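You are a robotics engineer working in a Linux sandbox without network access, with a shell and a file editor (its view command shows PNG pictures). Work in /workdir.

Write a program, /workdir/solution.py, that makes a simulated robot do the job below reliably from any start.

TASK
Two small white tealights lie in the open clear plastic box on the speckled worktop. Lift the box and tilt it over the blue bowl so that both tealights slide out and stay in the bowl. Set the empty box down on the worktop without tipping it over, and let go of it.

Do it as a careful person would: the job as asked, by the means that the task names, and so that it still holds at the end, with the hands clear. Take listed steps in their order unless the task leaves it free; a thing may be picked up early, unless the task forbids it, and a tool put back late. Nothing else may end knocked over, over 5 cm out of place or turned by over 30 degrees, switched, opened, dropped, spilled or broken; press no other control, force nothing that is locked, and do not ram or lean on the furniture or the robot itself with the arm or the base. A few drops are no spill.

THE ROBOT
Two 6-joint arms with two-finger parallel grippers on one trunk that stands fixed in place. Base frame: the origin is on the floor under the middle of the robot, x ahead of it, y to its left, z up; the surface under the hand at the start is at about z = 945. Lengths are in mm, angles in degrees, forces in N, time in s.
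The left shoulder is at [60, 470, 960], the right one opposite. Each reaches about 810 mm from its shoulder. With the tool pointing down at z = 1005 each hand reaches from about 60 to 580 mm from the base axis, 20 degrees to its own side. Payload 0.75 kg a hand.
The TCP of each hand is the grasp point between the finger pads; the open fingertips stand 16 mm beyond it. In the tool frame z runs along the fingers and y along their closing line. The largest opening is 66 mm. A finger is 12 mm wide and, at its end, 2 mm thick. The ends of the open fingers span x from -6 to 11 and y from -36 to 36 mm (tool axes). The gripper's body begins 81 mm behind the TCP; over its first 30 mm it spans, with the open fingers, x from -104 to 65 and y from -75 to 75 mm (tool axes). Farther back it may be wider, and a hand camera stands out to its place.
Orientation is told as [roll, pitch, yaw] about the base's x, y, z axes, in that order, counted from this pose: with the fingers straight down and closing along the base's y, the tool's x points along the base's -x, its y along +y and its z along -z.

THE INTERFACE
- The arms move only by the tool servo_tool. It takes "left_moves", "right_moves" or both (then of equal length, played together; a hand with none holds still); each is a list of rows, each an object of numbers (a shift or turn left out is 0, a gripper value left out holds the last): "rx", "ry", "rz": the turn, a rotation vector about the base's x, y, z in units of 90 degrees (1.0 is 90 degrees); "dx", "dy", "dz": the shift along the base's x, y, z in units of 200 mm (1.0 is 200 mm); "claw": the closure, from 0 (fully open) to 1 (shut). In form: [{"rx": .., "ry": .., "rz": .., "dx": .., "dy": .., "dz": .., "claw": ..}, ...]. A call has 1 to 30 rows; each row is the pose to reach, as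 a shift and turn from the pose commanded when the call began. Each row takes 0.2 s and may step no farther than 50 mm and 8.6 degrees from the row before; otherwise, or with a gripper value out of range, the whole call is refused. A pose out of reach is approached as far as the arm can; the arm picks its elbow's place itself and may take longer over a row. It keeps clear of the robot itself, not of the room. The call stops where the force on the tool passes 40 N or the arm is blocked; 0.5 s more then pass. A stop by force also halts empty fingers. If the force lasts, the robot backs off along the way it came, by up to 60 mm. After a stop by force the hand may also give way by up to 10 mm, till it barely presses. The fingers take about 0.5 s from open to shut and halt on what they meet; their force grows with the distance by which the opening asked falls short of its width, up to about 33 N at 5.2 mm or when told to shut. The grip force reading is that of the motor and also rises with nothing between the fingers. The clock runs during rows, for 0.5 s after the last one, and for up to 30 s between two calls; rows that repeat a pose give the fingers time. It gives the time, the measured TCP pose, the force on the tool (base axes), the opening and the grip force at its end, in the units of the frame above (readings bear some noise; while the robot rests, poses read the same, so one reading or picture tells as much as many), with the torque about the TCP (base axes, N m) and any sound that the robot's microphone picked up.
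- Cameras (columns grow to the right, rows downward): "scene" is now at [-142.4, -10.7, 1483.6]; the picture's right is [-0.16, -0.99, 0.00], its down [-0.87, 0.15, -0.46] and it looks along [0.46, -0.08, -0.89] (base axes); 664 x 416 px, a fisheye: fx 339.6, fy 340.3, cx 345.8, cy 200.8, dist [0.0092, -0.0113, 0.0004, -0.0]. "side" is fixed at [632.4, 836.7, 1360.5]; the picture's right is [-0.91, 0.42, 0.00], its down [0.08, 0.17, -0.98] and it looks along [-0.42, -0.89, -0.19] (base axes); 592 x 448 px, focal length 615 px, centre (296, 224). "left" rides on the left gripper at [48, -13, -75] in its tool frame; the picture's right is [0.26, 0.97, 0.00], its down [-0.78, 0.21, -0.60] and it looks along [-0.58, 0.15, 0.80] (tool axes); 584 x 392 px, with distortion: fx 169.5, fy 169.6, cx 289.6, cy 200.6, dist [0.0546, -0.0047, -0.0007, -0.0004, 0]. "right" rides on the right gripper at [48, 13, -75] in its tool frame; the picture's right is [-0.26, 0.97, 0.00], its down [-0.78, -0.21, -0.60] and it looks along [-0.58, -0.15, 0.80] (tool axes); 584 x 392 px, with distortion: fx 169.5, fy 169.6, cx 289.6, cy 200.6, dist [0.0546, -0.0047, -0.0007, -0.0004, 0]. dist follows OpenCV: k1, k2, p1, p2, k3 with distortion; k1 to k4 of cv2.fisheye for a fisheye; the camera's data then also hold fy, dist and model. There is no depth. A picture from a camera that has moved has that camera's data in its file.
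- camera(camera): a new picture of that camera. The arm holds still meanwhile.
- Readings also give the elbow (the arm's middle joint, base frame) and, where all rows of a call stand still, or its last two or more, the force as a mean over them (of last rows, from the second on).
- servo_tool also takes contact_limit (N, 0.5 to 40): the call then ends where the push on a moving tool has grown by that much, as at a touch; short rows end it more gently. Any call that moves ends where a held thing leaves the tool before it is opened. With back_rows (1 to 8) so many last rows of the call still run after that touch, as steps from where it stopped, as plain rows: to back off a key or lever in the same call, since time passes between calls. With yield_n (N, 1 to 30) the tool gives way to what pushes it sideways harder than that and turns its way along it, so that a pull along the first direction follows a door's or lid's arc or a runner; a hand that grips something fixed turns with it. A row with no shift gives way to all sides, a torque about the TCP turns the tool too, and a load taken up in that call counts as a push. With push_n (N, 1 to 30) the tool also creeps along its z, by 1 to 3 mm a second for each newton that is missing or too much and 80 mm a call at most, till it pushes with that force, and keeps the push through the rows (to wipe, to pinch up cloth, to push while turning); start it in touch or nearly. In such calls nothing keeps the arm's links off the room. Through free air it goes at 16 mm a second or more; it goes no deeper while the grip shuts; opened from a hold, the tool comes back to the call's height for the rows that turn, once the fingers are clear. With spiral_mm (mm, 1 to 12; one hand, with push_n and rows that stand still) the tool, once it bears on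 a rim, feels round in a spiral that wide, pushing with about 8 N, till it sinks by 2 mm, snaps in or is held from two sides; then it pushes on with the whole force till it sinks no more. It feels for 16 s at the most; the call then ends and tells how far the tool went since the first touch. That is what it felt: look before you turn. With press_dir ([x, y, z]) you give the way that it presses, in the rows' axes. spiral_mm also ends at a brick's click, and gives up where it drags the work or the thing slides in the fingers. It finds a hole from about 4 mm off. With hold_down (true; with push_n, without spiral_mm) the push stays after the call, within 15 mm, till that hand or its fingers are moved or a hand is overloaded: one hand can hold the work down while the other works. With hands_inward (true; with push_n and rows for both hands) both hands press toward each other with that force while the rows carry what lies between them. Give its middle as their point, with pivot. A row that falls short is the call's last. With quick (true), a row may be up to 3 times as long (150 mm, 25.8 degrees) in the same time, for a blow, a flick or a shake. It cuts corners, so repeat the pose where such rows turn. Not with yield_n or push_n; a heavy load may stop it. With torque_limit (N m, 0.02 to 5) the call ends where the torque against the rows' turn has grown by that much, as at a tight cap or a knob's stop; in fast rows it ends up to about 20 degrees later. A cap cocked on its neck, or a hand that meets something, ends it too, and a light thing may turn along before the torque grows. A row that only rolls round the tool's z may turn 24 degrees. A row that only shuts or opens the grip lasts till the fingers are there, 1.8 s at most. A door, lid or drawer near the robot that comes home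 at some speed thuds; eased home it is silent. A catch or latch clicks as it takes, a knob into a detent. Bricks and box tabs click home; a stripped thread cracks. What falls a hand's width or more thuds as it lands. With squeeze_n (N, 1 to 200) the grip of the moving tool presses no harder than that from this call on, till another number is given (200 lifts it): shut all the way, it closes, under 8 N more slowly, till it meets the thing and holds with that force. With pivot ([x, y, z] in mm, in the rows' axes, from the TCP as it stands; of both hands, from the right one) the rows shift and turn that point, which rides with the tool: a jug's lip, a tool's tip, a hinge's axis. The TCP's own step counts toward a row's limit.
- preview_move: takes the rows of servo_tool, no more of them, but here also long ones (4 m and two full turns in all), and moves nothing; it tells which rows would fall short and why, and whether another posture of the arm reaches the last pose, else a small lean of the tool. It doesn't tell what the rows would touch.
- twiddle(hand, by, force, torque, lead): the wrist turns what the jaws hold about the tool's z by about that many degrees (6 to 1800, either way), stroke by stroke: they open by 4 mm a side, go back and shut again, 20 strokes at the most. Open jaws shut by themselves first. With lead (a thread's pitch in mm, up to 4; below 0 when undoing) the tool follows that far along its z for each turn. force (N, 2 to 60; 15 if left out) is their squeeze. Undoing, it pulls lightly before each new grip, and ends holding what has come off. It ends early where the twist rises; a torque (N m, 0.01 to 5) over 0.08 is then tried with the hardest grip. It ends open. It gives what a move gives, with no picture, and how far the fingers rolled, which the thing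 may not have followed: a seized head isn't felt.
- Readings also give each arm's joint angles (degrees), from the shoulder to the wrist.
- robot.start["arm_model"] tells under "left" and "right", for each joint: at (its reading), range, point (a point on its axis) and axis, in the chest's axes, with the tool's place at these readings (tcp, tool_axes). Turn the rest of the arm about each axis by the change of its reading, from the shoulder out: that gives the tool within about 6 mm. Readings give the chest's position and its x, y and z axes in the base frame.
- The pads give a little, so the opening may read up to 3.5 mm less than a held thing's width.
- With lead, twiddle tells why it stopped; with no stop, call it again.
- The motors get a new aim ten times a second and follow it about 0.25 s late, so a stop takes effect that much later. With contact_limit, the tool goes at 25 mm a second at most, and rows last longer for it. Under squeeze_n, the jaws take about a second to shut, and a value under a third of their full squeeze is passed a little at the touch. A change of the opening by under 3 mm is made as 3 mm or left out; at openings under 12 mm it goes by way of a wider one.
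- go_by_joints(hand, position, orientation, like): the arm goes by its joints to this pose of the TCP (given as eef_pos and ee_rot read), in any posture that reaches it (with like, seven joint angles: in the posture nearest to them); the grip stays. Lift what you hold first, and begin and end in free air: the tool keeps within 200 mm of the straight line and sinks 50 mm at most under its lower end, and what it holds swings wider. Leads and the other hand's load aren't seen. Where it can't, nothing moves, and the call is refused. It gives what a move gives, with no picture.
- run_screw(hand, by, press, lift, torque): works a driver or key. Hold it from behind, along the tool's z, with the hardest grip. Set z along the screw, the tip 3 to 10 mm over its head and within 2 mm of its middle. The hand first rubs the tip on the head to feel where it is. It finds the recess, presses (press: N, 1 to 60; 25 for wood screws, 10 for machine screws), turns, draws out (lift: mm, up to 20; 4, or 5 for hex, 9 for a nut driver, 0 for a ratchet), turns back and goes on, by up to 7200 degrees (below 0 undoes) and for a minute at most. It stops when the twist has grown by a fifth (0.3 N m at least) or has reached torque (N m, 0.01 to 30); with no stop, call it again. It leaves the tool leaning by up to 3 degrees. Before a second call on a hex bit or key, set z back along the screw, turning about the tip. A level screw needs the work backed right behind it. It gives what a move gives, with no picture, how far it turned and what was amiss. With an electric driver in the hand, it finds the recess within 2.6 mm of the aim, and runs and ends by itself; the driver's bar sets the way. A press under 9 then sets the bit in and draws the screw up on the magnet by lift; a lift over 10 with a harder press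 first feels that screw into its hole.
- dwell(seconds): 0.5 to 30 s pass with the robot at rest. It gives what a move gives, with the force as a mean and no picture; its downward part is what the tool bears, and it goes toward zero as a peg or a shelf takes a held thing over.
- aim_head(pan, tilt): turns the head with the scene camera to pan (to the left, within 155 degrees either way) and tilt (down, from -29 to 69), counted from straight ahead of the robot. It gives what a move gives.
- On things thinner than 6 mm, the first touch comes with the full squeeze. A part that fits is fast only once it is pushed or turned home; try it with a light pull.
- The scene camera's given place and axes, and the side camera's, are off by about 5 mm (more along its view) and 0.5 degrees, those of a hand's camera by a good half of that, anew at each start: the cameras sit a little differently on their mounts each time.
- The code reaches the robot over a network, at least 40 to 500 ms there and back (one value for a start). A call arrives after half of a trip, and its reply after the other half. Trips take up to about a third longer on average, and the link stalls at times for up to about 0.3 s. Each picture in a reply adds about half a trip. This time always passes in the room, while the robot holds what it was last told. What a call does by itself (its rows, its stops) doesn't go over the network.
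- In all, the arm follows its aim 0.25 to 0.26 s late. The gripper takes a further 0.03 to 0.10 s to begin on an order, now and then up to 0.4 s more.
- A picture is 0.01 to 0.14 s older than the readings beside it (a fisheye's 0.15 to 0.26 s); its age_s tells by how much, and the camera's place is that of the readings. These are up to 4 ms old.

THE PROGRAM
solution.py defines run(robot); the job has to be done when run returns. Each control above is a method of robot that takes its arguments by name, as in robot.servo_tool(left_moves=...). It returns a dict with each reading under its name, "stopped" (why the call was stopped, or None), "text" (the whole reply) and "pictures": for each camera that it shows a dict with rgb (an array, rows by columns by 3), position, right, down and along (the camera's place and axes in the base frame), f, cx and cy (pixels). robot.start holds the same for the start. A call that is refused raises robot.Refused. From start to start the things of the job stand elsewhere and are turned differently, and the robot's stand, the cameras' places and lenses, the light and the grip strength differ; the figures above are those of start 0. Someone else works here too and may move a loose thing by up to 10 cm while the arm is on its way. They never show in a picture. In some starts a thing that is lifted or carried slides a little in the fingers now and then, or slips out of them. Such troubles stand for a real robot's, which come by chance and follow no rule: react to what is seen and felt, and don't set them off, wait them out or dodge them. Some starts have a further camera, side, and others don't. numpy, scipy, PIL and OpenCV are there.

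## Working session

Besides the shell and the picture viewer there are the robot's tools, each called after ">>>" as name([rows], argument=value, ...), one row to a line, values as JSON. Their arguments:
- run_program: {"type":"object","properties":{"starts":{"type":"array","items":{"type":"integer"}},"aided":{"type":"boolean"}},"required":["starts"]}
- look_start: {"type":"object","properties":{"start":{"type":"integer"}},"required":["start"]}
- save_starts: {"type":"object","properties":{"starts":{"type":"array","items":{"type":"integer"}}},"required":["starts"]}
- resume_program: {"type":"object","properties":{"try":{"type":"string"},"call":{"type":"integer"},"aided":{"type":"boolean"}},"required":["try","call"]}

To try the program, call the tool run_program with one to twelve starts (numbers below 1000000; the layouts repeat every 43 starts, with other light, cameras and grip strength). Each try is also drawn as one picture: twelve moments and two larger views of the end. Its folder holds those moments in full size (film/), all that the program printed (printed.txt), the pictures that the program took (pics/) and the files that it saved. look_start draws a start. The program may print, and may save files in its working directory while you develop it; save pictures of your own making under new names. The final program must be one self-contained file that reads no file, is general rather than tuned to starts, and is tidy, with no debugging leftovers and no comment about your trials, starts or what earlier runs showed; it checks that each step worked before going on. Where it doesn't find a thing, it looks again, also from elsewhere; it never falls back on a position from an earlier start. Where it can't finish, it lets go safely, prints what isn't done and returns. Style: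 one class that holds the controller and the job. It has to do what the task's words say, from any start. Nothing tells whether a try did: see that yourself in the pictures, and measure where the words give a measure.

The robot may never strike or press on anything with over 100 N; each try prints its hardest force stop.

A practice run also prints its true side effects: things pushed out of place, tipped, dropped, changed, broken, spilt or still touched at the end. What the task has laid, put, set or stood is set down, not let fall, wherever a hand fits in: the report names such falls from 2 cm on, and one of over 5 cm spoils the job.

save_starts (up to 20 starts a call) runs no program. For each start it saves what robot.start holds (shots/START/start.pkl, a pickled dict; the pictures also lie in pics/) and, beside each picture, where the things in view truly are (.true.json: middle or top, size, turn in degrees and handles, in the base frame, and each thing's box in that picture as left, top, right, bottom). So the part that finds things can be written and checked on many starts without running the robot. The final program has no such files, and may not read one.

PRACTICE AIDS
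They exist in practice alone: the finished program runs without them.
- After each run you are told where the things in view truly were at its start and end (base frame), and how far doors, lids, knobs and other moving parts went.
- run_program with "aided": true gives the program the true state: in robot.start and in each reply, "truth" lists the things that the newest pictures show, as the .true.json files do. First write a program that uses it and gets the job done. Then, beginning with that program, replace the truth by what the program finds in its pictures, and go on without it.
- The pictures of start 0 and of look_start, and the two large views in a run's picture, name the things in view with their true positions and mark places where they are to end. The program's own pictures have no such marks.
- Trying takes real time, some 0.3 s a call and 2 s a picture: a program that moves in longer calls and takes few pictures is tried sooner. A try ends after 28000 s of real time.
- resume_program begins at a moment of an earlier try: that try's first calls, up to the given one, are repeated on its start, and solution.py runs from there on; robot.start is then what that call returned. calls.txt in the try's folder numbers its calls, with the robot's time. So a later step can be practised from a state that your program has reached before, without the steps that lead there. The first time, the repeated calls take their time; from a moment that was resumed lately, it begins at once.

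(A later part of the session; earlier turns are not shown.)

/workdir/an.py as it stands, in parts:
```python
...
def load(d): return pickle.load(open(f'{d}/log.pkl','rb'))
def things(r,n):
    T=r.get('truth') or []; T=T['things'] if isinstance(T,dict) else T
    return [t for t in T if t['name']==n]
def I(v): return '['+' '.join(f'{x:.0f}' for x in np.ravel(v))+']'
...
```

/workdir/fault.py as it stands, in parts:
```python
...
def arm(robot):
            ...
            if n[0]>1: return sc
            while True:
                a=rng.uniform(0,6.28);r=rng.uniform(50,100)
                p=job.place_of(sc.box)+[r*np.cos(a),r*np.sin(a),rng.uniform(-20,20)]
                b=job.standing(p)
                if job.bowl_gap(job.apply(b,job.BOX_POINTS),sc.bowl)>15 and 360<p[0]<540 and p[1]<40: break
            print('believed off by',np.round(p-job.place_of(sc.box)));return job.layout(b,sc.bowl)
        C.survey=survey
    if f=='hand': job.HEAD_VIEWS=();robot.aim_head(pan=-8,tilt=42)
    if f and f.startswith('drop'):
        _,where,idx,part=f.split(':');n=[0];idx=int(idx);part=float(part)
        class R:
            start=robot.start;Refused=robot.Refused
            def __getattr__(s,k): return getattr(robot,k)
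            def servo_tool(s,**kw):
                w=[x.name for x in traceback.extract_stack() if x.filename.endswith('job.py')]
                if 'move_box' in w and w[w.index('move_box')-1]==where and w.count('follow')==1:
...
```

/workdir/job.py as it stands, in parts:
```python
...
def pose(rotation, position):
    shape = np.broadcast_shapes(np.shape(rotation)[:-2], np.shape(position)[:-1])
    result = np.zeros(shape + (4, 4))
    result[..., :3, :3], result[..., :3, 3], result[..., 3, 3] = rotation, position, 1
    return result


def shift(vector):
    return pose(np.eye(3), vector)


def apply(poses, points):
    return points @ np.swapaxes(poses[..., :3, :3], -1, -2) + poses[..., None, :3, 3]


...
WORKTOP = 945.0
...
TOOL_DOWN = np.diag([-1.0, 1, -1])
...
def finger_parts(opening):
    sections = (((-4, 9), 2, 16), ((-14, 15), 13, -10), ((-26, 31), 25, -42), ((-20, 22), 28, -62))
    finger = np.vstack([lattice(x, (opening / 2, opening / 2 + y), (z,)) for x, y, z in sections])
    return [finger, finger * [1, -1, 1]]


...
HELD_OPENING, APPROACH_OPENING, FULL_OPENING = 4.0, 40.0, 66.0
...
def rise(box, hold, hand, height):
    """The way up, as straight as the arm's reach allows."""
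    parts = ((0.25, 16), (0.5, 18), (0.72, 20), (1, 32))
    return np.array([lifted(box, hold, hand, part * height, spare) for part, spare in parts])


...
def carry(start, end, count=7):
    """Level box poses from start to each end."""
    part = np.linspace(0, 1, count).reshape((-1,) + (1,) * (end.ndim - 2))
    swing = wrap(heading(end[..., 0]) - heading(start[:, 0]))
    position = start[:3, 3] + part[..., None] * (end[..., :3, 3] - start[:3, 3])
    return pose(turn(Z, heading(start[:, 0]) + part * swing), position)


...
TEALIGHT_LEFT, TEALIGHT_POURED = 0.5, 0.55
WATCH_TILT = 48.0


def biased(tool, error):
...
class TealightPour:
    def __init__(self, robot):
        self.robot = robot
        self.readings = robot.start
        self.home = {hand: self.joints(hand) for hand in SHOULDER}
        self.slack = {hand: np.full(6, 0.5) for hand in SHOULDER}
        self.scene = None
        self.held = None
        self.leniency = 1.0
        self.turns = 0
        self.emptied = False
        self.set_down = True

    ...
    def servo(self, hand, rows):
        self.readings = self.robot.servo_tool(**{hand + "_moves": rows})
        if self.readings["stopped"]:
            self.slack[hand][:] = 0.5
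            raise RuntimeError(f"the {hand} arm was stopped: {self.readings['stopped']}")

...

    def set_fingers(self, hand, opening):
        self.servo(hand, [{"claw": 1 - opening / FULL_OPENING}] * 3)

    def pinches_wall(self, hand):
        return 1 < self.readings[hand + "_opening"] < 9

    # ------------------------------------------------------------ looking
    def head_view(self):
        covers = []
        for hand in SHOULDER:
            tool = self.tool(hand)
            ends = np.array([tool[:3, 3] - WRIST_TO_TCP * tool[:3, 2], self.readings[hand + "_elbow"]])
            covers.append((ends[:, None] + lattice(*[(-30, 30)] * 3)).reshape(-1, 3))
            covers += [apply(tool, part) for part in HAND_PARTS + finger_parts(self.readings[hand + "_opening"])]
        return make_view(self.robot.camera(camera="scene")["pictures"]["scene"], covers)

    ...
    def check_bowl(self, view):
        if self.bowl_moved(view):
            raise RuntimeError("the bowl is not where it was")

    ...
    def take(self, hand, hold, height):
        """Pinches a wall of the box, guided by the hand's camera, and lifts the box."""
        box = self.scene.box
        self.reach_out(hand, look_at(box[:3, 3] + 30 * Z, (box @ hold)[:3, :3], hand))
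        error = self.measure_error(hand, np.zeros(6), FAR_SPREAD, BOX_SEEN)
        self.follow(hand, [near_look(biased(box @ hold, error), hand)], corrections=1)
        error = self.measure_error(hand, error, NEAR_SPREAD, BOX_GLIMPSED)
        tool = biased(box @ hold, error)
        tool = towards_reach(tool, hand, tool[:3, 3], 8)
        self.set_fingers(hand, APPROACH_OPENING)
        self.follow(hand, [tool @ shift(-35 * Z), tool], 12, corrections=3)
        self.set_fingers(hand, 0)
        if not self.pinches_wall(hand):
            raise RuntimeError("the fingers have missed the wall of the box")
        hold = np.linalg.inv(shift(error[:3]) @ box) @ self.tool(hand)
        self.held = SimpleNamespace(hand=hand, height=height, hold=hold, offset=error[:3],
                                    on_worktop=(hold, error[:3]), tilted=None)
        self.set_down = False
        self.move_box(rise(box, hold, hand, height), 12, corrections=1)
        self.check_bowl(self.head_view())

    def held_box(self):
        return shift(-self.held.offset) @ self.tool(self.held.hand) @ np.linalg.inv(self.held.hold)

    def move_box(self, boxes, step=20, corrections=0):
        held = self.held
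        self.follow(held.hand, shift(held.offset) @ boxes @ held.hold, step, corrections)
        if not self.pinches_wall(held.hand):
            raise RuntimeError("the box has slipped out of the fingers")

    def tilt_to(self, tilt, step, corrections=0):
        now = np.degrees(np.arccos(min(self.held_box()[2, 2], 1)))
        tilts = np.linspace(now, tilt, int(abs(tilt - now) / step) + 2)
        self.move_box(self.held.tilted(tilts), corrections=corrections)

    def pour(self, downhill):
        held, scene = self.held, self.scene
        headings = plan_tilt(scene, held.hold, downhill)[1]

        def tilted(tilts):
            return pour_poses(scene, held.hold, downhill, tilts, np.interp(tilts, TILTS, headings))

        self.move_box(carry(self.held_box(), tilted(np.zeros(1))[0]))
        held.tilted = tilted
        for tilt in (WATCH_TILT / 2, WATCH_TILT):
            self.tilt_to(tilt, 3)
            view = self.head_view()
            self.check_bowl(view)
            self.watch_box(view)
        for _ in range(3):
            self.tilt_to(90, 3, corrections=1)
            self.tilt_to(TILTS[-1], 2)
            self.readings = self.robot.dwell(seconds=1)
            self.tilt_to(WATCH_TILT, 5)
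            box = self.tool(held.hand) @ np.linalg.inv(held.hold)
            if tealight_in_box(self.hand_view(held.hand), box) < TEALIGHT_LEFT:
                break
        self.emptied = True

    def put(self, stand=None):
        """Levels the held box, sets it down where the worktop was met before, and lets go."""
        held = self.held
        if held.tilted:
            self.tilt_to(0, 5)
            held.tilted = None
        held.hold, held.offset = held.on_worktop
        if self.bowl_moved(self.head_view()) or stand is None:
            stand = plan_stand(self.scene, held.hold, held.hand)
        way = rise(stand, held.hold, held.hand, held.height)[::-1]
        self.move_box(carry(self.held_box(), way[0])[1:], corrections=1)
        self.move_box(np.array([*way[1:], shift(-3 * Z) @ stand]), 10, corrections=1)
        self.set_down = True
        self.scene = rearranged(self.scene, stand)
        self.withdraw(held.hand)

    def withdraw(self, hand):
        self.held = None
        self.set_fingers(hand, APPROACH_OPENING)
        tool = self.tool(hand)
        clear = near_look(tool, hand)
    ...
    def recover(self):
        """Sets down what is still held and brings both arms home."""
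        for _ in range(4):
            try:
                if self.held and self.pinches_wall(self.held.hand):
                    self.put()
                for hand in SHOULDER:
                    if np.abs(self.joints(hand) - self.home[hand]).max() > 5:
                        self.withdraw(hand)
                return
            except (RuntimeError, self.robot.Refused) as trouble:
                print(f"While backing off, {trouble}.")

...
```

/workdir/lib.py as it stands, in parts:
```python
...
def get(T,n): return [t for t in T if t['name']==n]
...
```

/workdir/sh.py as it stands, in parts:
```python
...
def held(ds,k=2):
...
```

View /workdir/runs/014_start255/film.png

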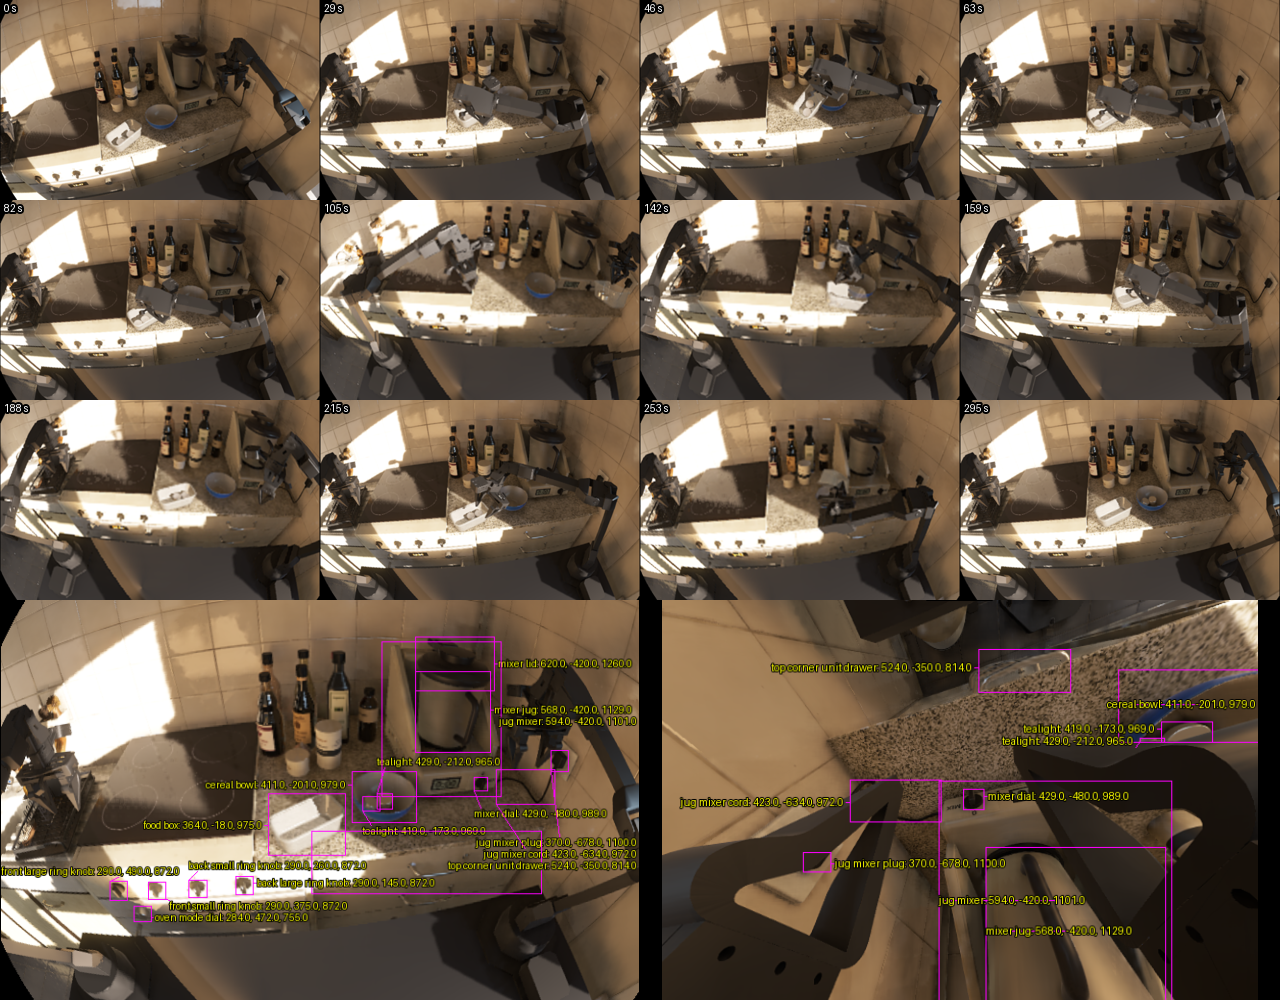

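```bash
cd /workdir && cat > t52.py <<'E'
from an import *
for e in load(sys.argv[1]):
    r=e.get('r',{});w=e.get('who',[''])
    if e['k']=='servo_tool':
        h='left' if 'left_moves' in e['kw'] else 'right'
        if float(sys.argv[2])<=r['time_s']<=float(sys.argv[3]):
            b=things(r,'food box')
            print(round(r['time_s']),'/'.join(w[2:-2])[-48:],len(e['kw'][h+'_moves']),I(r[h+'_eef_pos']),I(r[h+'_joint angles']),'F',I(r[h+'_force']),'op',r[h+'_opening'],'STOP' if r['stopped'] else '',b and I(b[0]['centre']))
E
OMP_NUM_THREADS=1 python t52.py runs/014_start255 20 150
```

```text
26 work/empty_box/take/follow 4 [294 -51 1045] [72 34 0 48 -29 109 126] F [-4 -10 -1] op 66.0  [365 -15 975]
33 work/empty_box/take 3 [295 -51 1044] [72 34 0 48 -29 109 125] F [-1 -0 2] op 40.0  [365 -15 975]
35 work/empty_box/take/follow 7 [328 -34 984] [69 42 0 46 -29 104 126] F [11 30 4] op 40.0  [365 -15 975]
36 work/empty_box/take/follow/follow 1 [329 -32 992] [69 42 0 45 -29 104 126] F [-1 -3 -7] op 40.0  [365 -15 975]
38 work/empty_box/take 3 [330 -32 993] [69 41 0 45 -29 104 126] F [9 22 2] op 3.0  [365 -16 976]
41 work/empty_box/take/move_box/follow 13 [310 -82 1088] [69 29 0 48 -30 112 121] F [9 25 8] op 3.0  [344 -65 1071]
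42 work/empty_box/take/move_box/follow/follow 1 [308 -84 1090] [69 28 0 49 -30 112 121] F [9 21 5] op 3.0  [343 -68 1072]
46 work/empty_box/pour/move_box/follow 13 [340 -146 1094] [63 12 0 72 -30 96 110] F [8 16 5] op 6.2 STOP [366 -100 1033]
49 work/recover/put/move_box/follow 6 [314 -87 1095] [68 27 0 49 -31 111 120] F [-8 -23 -12] op 6.2  [348 -47 1034]
50 work/recover/put/move_box/follow/follow 1 [312 -85 1090] [68 28 0 49 -30 112 120] F [-9 -22 -13] op 6.2  [346 -46 1029]
53 work/recover/put/move_box/follow 14 [330 -50 1021] [68 34 0 52 -29 101 127] F [3 16 24] op 6.2  [350 11 979]
55 work/recover/put/move_box/follow/follow 4 [333 -48 1014] [68 35 0 52 -30 101 127] F [-0 1 1] op 6.4 STOP [353 13 982]
58 work/recover/put/move_box/follow 6 [314 -84 1085] [68 29 0 48 -30 112 120] F [11 24 6] op 6.4  [331 -25 1048]
58 work/recover/put/move_box/follow/follow 1 [314 -85 1090] [68 28 0 49 -30 112 120] F [10 26 8] op 6.4  [331 -25 1053]
62 work/recover/put/move_box/follow 13 [328 -49 1014] [68 34 0 53 -29 100 127] F [4 17 18] op 6.4  [346 11 981]
63 work/recover/put/move_box/follow/follow 3 [331 -46 1015] [69 35 0 52 -30 101 127] F [7 21 11] op 6.4 STOP [349 14 980]
66 work/recover/put/move_box/follow 6 [314 -85 1085] [68 29 0 49 -30 112 120] F [7 16 2] op 6.4  [330 -27 1046]
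66 work/recover/put/move_box/follow/follow 1 [313 -85 1091] [68 29 0 48 -30 112 120] F [2 4 -6] op 6.4  [330 -26 1053]
70 work/recover/put/move_box/follow 14 [329 -48 1015] [68 34 0 53 -29 100 127] F [4 17 20] op 6.4  [347 12 980]
72 work/recover/put/move_box/follow/follow 3 [329 -47 1014] [69 35 0 52 -30 101 127] F [-2 -1 1] op 6.4 STOP [348 13 980]
74 work/recover/put/move_box/follow 6 [315 -84 1087] [68 29 0 48 -30 112 120] F [10 21 6] op 6.4  [332 -26 1049]
75 work/recover/put/move_box/follow/follow 1 [312 -85 1088] [68 29 0 48 -30 112 120] F [4 10 -1] op 6.4  [330 -27 1049]
78 work/recover/put/move_box/follow 13 [328 -49 1014] [68 34 0 54 -29 100 127] F [4 17 17] op 6.4  [347 11 980]
80 work/recover/put/move_box/follow/follow 3 [330 -47 1014] [68 35 0 52 -30 101 127] F [-1 2 1] op 6.4 STOP [349 13 980]
96 rvey/look_around/view_from_above/reach_out/swing 30 [268 -210 1130] [51 -11 0 89 -0 91 -2] F [-6 -8 -9] op 6.4  [204 -229 1102]
100 rk/survey/look_around/view_from_above/park/swing 15 [296 -469 1159] [0 -20 0 91 0 109 0] F [12 1 9] op 6.4  [238 -429 1143]
105 rvey/look_around/view_from_above/reach_out/swing 19 [272 99 1126] [60 9 0 66 1 96 -2] F [-9 16 -11] op 66.0  [238 -430 1143]
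109 rk/survey/look_around/view_from_above/park/swing 19 [296 470 1161] [0 -21 0 91 -1 108 0] F [-6 -2 -10] op 66.0  [238 -430 1143]
117 k/survey/inspect/view_from_above/reach_out/swing 20 [357 -60 1119] [54 23 0 48 0 94 -2] F [-11 -17 -13] op 6.4  [295 -80 1087]
122 work/survey/inspect/view_from_above/park/swing 20 [296 -471 1164] [0 -20 0 90 -0 109 0] F [8 1 4] op 6.4  [239 -431 1147]
129 k/survey/inspect/view_from_above/reach_out/swing 21 [309 58 1123] [59 23 0 46 1 102 -2] F [-11 20 -13] op 66.0  [239 -432 1147]
134 work/survey/inspect/view_from_above/park/swing 21 [296 470 1163] [0 -20 0 91 -0 109 -0] F [-0 -0 -1] op 66.0  [238 -432 1147]
142 work/empty_box/take/reach_out/swing 20 [343 -78 1078] [42 9 0 83 33 69 -51] F [-11 -10 -7] op 6.4  [296 -112 1036]
```

```bash
cd /workdir && OMP_NUM_THREADS=1 python t52.py runs/013_start250 22 85; python - <<'E'
import pickle
L=pickle.load(open('/workdir/runs/013_start250/log.pkl','rb'))
for e in L:
    if e['k']=='servo_tool' and 'pour' in e['who']:
        T=e['r']['truth'];T=T['things'] if isinstance(T,dict) else T
        print([t for t in T if t['name']=='food box']);print([k for k in e['r']]);break
E
```

```text
26 work/empty_box/take 3 [421 -74 1038] [57 14 0 85 -34 51 71] F [2 5 6] op 40.0  [458 -27 975]
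28 work/empty_box/take/follow 5 [457 -58 1001] [54 22 0 80 -33 48 68] F [-10 -10 -1] op 40.0  [458 -27 975]
30 work/empty_box/take 3 [458 -58 1002] [54 22 0 80 -33 48 68] F [-7 -8 -0] op 3.9  [458 -28 976]
32 work/empty_box/take/move_box/follow 11 [457 -60 1096] [54 21 0 63 -27 64 57] F [-12 -17 -10] op 7.8  [458 -36 1044]
33 work/empty_box/take/move_box/follow/follow 1 [458 -58 1100] [54 22 0 62 -27 64 57] F [-11 -17 -10] op 7.8  [459 -34 1049]
37 work/empty_box/pour/move_box/follow 13 [488 -224 1101] [40 5 0 86 -30 58 62] F [12 12 5] op 7.6  [497 -196 1052]
40 work/empty_box/pour/tilt_to/move_box/follow 9 [504 -218 1130] [38 22 0 50 -22 92 30] F [-18 -14 -16] op 7.6  [491 -201 1076]
45 work/empty_box/pour/tilt_to/move_box/follow 9 [482 -252 1165] [37 25 0 38 -25 109 -9] F [-1 -2 -7] op 6.4  [453 -248 1116]
52 work/empty_box/pour/tilt_to/move_box/follow 21 [517 -211 1140] [50 35 0 46 -67 100 -35] F [4 3 5] op 6.4  [504 -260 1097]
53 rk/empty_box/pour/tilt_to/move_box/follow/follow 1 [518 -212 1144] [50 35 0 45 -68 100 -35] F [-6 -6 -10] op 6.4  [505 -261 1101]
58 work/empty_box/pour/tilt_to/move_box/follow 21 [496 -150 1114] [57 47 0 52 -101 107 -37] F [4 3 5] op 6.4  [491 -219 1100]
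64 work/empty_box/pour/tilt_to/move_box/follow 21 [471 -260 1162] [40 26 0 39 -33 113 -10] F [21 17 12] op 6.4  [443 -261 1111]
69 work/empty_box/put/tilt_to/move_box/follow 18 [493 -228 1105] [37 10 0 74 -20 71 55] F [14 12 8] op 6.4  [501 -191 1067]
73 work/empty_box/put/move_box/follow 12 [456 -56 1097] [54 21 0 63 -27 64 58] F [-13 -17 -10] op 6.4  [459 -19 1059]
74 work/empty_box/put/move_box/follow/follow 1 [459 -58 1101] [54 22 0 62 -27 64 57] F [-13 -17 -10] op 6.4  [462 -21 1063]
77 work/empty_box/put/move_box/follow 12 [459 -57 1014] [54 22 0 80 -35 48 69] F [5 8 17] op 6.4  [460 -23 978]
78 work/empty_box/put/move_box/follow/follow 2 [458 -57 1012] [54 22 0 80 -34 48 68] F [-7 -9 18] op 7.1  [458 -23 978]
80 work/empty_box/put/withdraw 3 [459 -57 1013] [54 22 0 80 -34 48 68] F [-2 -5 -2] op 40.5  [459 -24 975]
83 work/empty_box/put/withdraw/follow 8 [416 -70 1088] [58 12 0 79 -32 57 66] F [-4 -8 -8] op 40.5  [459 -24 975]
84 work/empty_box/put/withdraw 3 [417 -70 1090] [58 12 0 79 -32 57 66] F [-2 -5 -4] op 66.0  [459 -24 975]
[{'name': 'food box', 'centre': [497.0, -196.0, 1052.0], 'size': [162.0, 90.0, 61.0], 'yaw': -12.0, 'tilt': 13, 'foot_top_z': [1009.0, 1096.0]}]
['stopped', 'text', 'time_s', 'left_eef_pos', 'left_ee_rot', 'left_force', 'left_wrist_torque', 'left_opening', 'left_finger_force', 'left_joint angles', 'left_elbow', 'right_eef_pos', 'right_ee_rot', 'right_force', 'right_wrist_torque', 'right_opening', 'right_finger_force', 'right_joint angles', 'right_elbow', "right joints allow a turn about the tool's z of", 'chest position', 'chest axes', 'head pan, tilt', 'truth', 'pictures']
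```

```bash
cd /workdir && cat > t53.py <<'E'
from an import *
# opening at the pinch, after the lift, least and most while held, and at the set-down
for d in sys.argv[1:]:
    o=[];cur=None
    for e in load(d):
        r=e.get('r',{});w=e.get('who',[''])
        if e['k']=='servo_tool':
            h='left' if 'left_moves' in e['kw'] else 'right'
            if w[-2:]==['set_fingers','servo'] and w[-3]=='take' and e['kw'][h+'_moves'][0]['claw']==1: cur=[];o.append(cur)
            elif 'move_box' not in w: continue
            b=things(r,'food box')
            T=pose(Rotation.from_euler('xyz',r[h+'_ee_rot'],degrees=True).as_matrix()@TOOL_DOWN,r[h+'_eef_pos'])
            if cur is not None and b: cur.append((r[h+'_opening'],*apply(np.linalg.inv(T),np.array([b[0]['centre']]))[0],'take' in w))
    s=''
    for c in o:
        c=np.array(c);i=np.nonzero(c[:,4])[0][-1]
        s+=f' | {c[0,0]:.1f}>{c[i,0]:.1f}>{c[-1,0]:.1f} lift{I(c[i,1:4]-c[0,1:4])} end{I(c[-1,1:4]-c[0,1:4])}'
    print(d[5:8],d.split('start')[1],s)
E
OMP_NUM_THREADS=1 python t53.py runs/01[0123]_*
```

```text
010 117  | 4.2>3.9>3.9 lift[-1 -0 2] end[-1 1 2] | 2.8>2.8>2.5 lift[-1 1 -0] end[-4 0 -2]
010 124  | 2.7>2.7>2.7 lift[-0 0 0] end[-0 1 -0] | 3.3>3.1>2.2 lift[0 0 1] end[-16 2 -8]
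010 130  | 3.2>3.1>3.2 lift[-0 -1 2] end[-7 -2 3] | 4.1>3.8>4.1 lift[0 -2 1] end[-1 -0 1]
010 142  | 3.6>3.6>3.6 lift[-0 1 1] end[-3 4 -4]
011 174  | 4.1>3.6>3.6 lift[-0 2 3] end[-2 -0 -3] | 3.2>3.2>3.2 lift[1 2 -0] end[-1 -1 2]
011 176  | 3.8>3.5>3.8 lift[-0 -3 4] end[-0 1 3]
011 180  | 3.1>2.9>3.1 lift[-0 -1 1] end[0 1 1]
011 182  | 3.1>3.1>3.1 lift[-0 -1 -0] end[-0 1 1]
011 184  | 4.6>3.8>4.7 lift[0 -3 6] end[3 1 0] | 3.2>3.1>3.1 lift[1 2 -1] end[-1 -0 1]
011 191  | 4.2>4.2>4.5 lift[3 -2 5] end[2 -0 1]
011 192  | 3.1>2.7>2.7 lift[-0 1 -0] end[-1 -1 1]
011 194  | 3.3>3.3>2.3 lift[-3 0 1] end[-9 1 -6]
011 195  | 2.9>2.9>2.6 lift[-0 0 5] end[-4 1 0]
011 197  | 3.1>3.1>3.1 lift[1 2 -1] end[-1 -1 1]
011 200  | 2.7>2.7>2.7 lift[2 -0 -1] end[-1 1 -2]
011 201  | 4.0>3.6>3.6 lift[1 -1 1] end[-1 -1 0] | 3.2>3.2>3.2 lift[-0 1 0] end[-1 -0 0]
012 218  | 3.8>3.5>3.5 lift[0 0 1] end[5 1 -1] | 2.9>2.9>2.9 lift[-1 -1 1] end[-0 -1 1]
012 220  | 2.4>2.4>2.8 lift[2 -0 2] end[1 1 0]
012 221  | 2.8>2.8>2.4 lift[2 4 -0] end[-4 -0 -1]
012 222  | 2.7>2.4>2.4 lift[-2 2 -5] end[-10 1 -8]
012 224  | 3.1>2.9>3.1 lift[-1 -1 0] end[-2 0 -1]
012 226  | 3.7>3.1>2.4 lift[1 0 2] end[-7 -0 -7]
012 229  | 2.8>2.8>2.5 lift[-0 2 0] end[-3 -0 -1]
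012 241  | 3.1>3.1>2.7 lift[0 0 0] end[-6 -1 -5]
012 245  | 3.1>2.9>3.1 lift[-1 -4 1] end[-0 1 0]
012 247  | 2.8>2.8>2.3 lift[-1 1 1] end[-7 -1 -8]
012 248  | 2.9>2.9>2.9 lift[-2 -3 1] end[0 -0 0]
012 249  | 3.0>3.0>3.0 lift[1 -3 0] end[-1 0 1]
013 250  | 3.9>7.8>7.1 lift[15 -10 18] end[7 3 6]
013 251  | 2.8>2.8>2.8 lift[-1 1 0] end[-1 -0 1]
013 252  | 3.8>3.4>3.5 lift[-2 -4 2] end[1 -1 2]
013 254  | 2.7>2.7>2.7 lift[-1 -0 0] end[-1 -0 0]
013 255  | 3.2>3.0>3.2 lift[0 -0 1] end[-0 -1 1]
013 256  | 3.3>3.0>3.0 lift[-0 -0 2] end[-1 -2 -1] | 3.0>3.0>3.0 lift[-1 0 1] end[0 -0 1]
013 257  | 2.7>2.7>2.5 lift[1 3 2] end[-2 0 -0]
013 261  | 4.8>4.4>4.6 lift[2 3 3] end[2 2 -1] | 3.0>3.0>3.0 lift[-1 -1 1] end[-0 0 1]
013 263  | 3.4>3.4>3.4 lift[0 -1 0] end[-1 0 1]
013 266  | 2.9>2.9>2.9 lift[1 1 0] end[2 4 1] | 2.9>2.9>2.9 lift[0 -2 0] end[0 -1 -0]
013 285  | 2.9>2.7>2.3 lift[-1 -1 1] end[-3 3 1] | 2.3>2.3>2.2 lift[-2 0 -2] end[-10 -1 -1]
013 289  | 3.8>3.6>3.8 lift[1 -1 2] end[0 -0 2] | 4.1>3.6>3.8 lift[-1 2 2] end[-1 0 -0]
```

```bash
cd /workdir && OMP_NUM_THREADS=1 python t53.py runs/014_start25[0267]; OMP_NUM_THREADS=1 python sm.py runs/014_start25[024]; python - <<'E'
import pickle
for d in ('013_start250','014_start250','013_start252','013_start261'):
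    L=pickle.load(open(f'/workdir/runs/{d}/log.pkl','rb'))
    print(d,[(e['r']['right_opening'],e['r']['right_finger_force']) for e in L if e['k']=='servo_tool' and 'right_moves' in e['kw'] and e['r']['right_opening']<10][:9])
E
```

```text
014 250  | 3.9>7.6>6.2 lift[14 -8 17] end[5 3 9]
014 252  | 3.5>0.0>0.0 lift[21 -4 34] end[21 -4 34] | 4.0>3.5>3.8 lift[-1 -3 3] end[-1 -0 1]
014 256  | 3.3>3.0>3.3 lift[-1 -1 2] end[0 0 -0] | 3.9>3.9>3.9 lift[-1 -1 1] end[-0 -1 -0]
014 257  | 2.5>2.5>6.4 lift[0 3 1] end[10 1 25]
250 H2.3 Pc20 s1.3 H2.3 Pc5 s2.3 s1.7 h0.9(15,9) h1.6(4,6) L0.28 H2.0 P0.85 op6.2-7.6 F33
252 H2.0 Pc4 s2.4 s1.9 STOP:move_box H2.0 Pc4 s2.4 s1.7 h1.1(4,2) h1.2(1,3) L0.36 H2.0 P0.89 op0.0-3.8 F30
254 H1.9 Pc21 s1.9 s2.0 STOP:move_box H1.3 a0.7 L0.30 a0.9 L0.33 a1.0 L0.35 a1.3 L0.35 Pc97 Tc12 s1.2 H1.3 a1.2 L0.35 Pc97 Tc12 s1.3 H1.3 a1.2 L0.35 Pc97 Tc12 s1.3 s1.1 H1.3 a1.2 L0.35 Pc97 Tc12 s1.2 s1.2 H1.3 a1.2 L0.31 Pc97 Tc12 s1.2 s1.1 H1.3 a1.2 L0.35 Pc97 Tc12 s1.3 s0.9 H1.3 a1.2 L0.34 Pc96 Tc12 s1.3 s1.1 H1.3 a1.2 L0.34 Pc97 Tc12 s1.3 s1.0 H1.3 a1.3 L0.33 Pc97 Tc12 s1.3 op0.0-0.0 F27
013_start250 [(3.9, 32.7), (7.8, 33.2), (7.8, 32.7), (7.6, 32.8), (7.6, 32.9), (6.4, 33.3), (6.4, 32.8), (6.4, 33.1), (6.4, 33.4)]
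014_start250 [(3.9, 32.8), (7.6, 33.2), (7.6, 33.6), (7.6, 33.1), (7.6, 32.8), (7.6, 33.1), (6.4, 32.8), (6.4, 32.9), (6.2, 33.2)]
013_start252 [(3.8, 22.4), (3.4, 21.9), (3.4, 22.5), (3.4, 21.8), (3.4, 21.7), (3.4, 22.3), (3.4, 22.3), (3.4, 22.1), (3.4, 21.7)]
013_start261 [(3.0, 20.2), (3.0, 20.0), (3.0, 19.8), (3.0, 20.7), (3.0, 20.2), (3.0, 20.0), (3.0, 20.3), (3.0, 20.5), (3.0, 20.2)]
```

View /workdir/runs/014_start254/film.png

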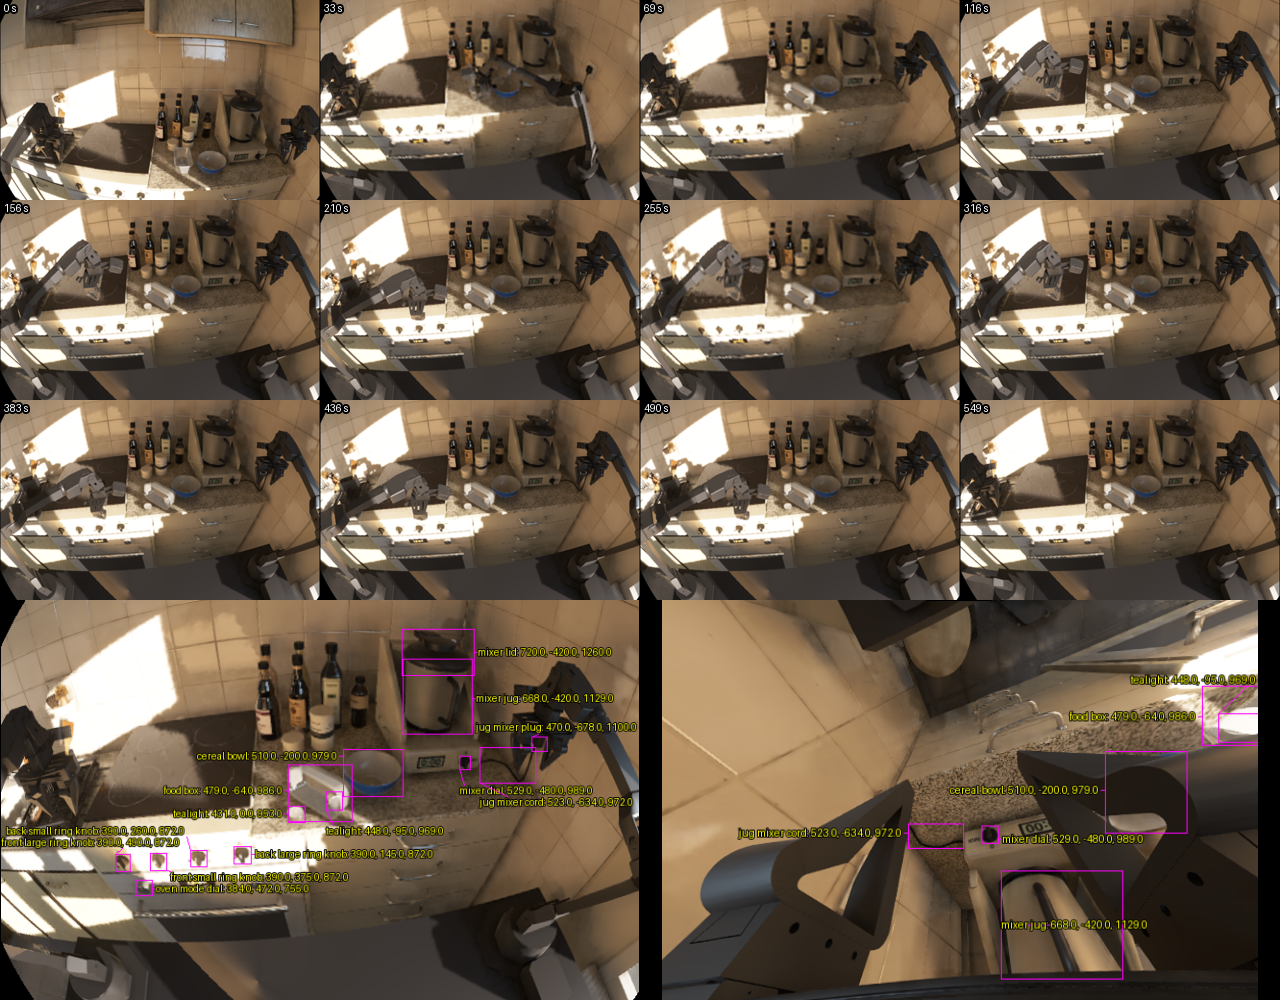

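```bash
cd /workdir && python - <<'E'
s=open('job.py').read()
def rep(a,b,n=1):
    global s
    assert s.count(a)==n,(a,s.count(a))
    s=s.replace(a,b)
rep('''WATCH_TILT = 48.0
''','''WATCH_TILT = 48.0
SAG = 30.0
''')
rep('''        self.turns = 0
''','''        self.turns = 0
        self.regrips = 0
''')
rep('''    def set_fingers(self, hand, opening):
        self.servo(hand, [{"claw": 1 - opening / FULL_OPENING}] * 3)

    def pinches_wall(self, hand):
        return 1 < self.readings[hand + "_opening"] < 9
''','''    def opening(self, hand):
        return self.readings[hand + "_opening"]

    def set_fingers(self, hand, opening):
        self.servo(hand, [{"claw": 1 - opening / FULL_OPENING}] * 3)

    def pinches_wall(self, hand):
        return 1 < self.opening(hand) < 11
''')
rep('''finger_parts(self.readings[hand + "_opening"])''','finger_parts(self.opening(hand))',2)
rep('''        self.held = SimpleNamespace(hand=hand, height=height, hold=hold, offset=error[:3],
                                    on_worktop=(hold, error[:3]), tilted=None)
        self.set_down = False
        self.move_box(rise(box, hold, hand, height), 12, corrections=1)
        self.check_bowl(self.head_view())
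''','''        self.held = SimpleNamespace(hand=hand, height=height, hold=hold, offset=error[:3],
                                    on_worktop=(hold, error[:3]), opening=self.opening(hand), tilted=None)
        self.set_down = False
        self.move_box(rise(box, hold, hand, height), 12, corrections=1)
        self.check_grip()
        self.check_bowl(self.head_view())

    def box_sags(self):
        """A box that has slid down hangs askew and pries the fingers apart with its flange."""
        return self.opening(self.held.hand) > self.held.opening + 1.5

    def check_grip(self):
        if self.box_sags() and self.regrips < 2:
            self.regrips += 1
            raise RuntimeError("the box has slid in the fingers")
''')
rep('''            self.tilt_to(tilt, 3)
            view = self.head_view()
''','''            self.tilt_to(tilt, 3)
            self.check_grip()
            view = self.head_view()
''')
rep('''        self.move_box(carry(self.held_box(), tilted(np.zeros(1))[0]))
''','''        self.move_box(carry(self.held_box(), tilted(np.zeros(1))[0]))
        self.check_grip()
''')
rep('''        way = rise(stand, held.hold, held.hand, held.height)[::-1]
        self.move_box(carry(self.held_box(), way[0])[1:], corrections=1)
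        self.move_box(np.array([*way[1:], shift(-3 * Z) @ stand]), 10, corrections=1)
        self.set_down = True
''','''        way = rise(stand, held.hold, held.hand, held.height)[::-1]
        spare = shift(SAG * self.box_sags() * Z)
        self.move_box(spare @ carry(self.held_box(), way[0]), corrections=1)
        try:
            self.move_box(np.array([*way, shift(-3 * Z) @ stand]), 10, corrections=1)
        except RuntimeError:
            # A stop this low means that a box hanging askew has met the worktop early.
            if self.held_box()[2, 3] > WORKTOP + 1.5 * SAG:
                raise
        self.set_down = True
''')
rep('''        for _ in range(4):
            try:
                if self.held and self.pinches_wall(self.held.hand):
                    self.put()
''','''        for attempt in range(5):
            try:
                if self.held and self.pinches_wall(self.held.hand) and attempt < 3:
                    self.put()
''')
open('job.py','w').write(s)
f=open('fault.py').read()
f=f.replace("if f=='hand': job.HEAD_VIEWS=();robot.aim_head(pan=-8,tilt=42)","if f=='hand': job.HEAD_VIEWS=((60,0),)")
open('fault.py','w').write(f)
E
grep -n "_opening" job.py; echo "434=hand 410=drop:pour:1:0.5 407=drop:put:1:0.8 *=none" > fault.txt
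```

```text
753:        return self.readings[hand + "_opening"]
```

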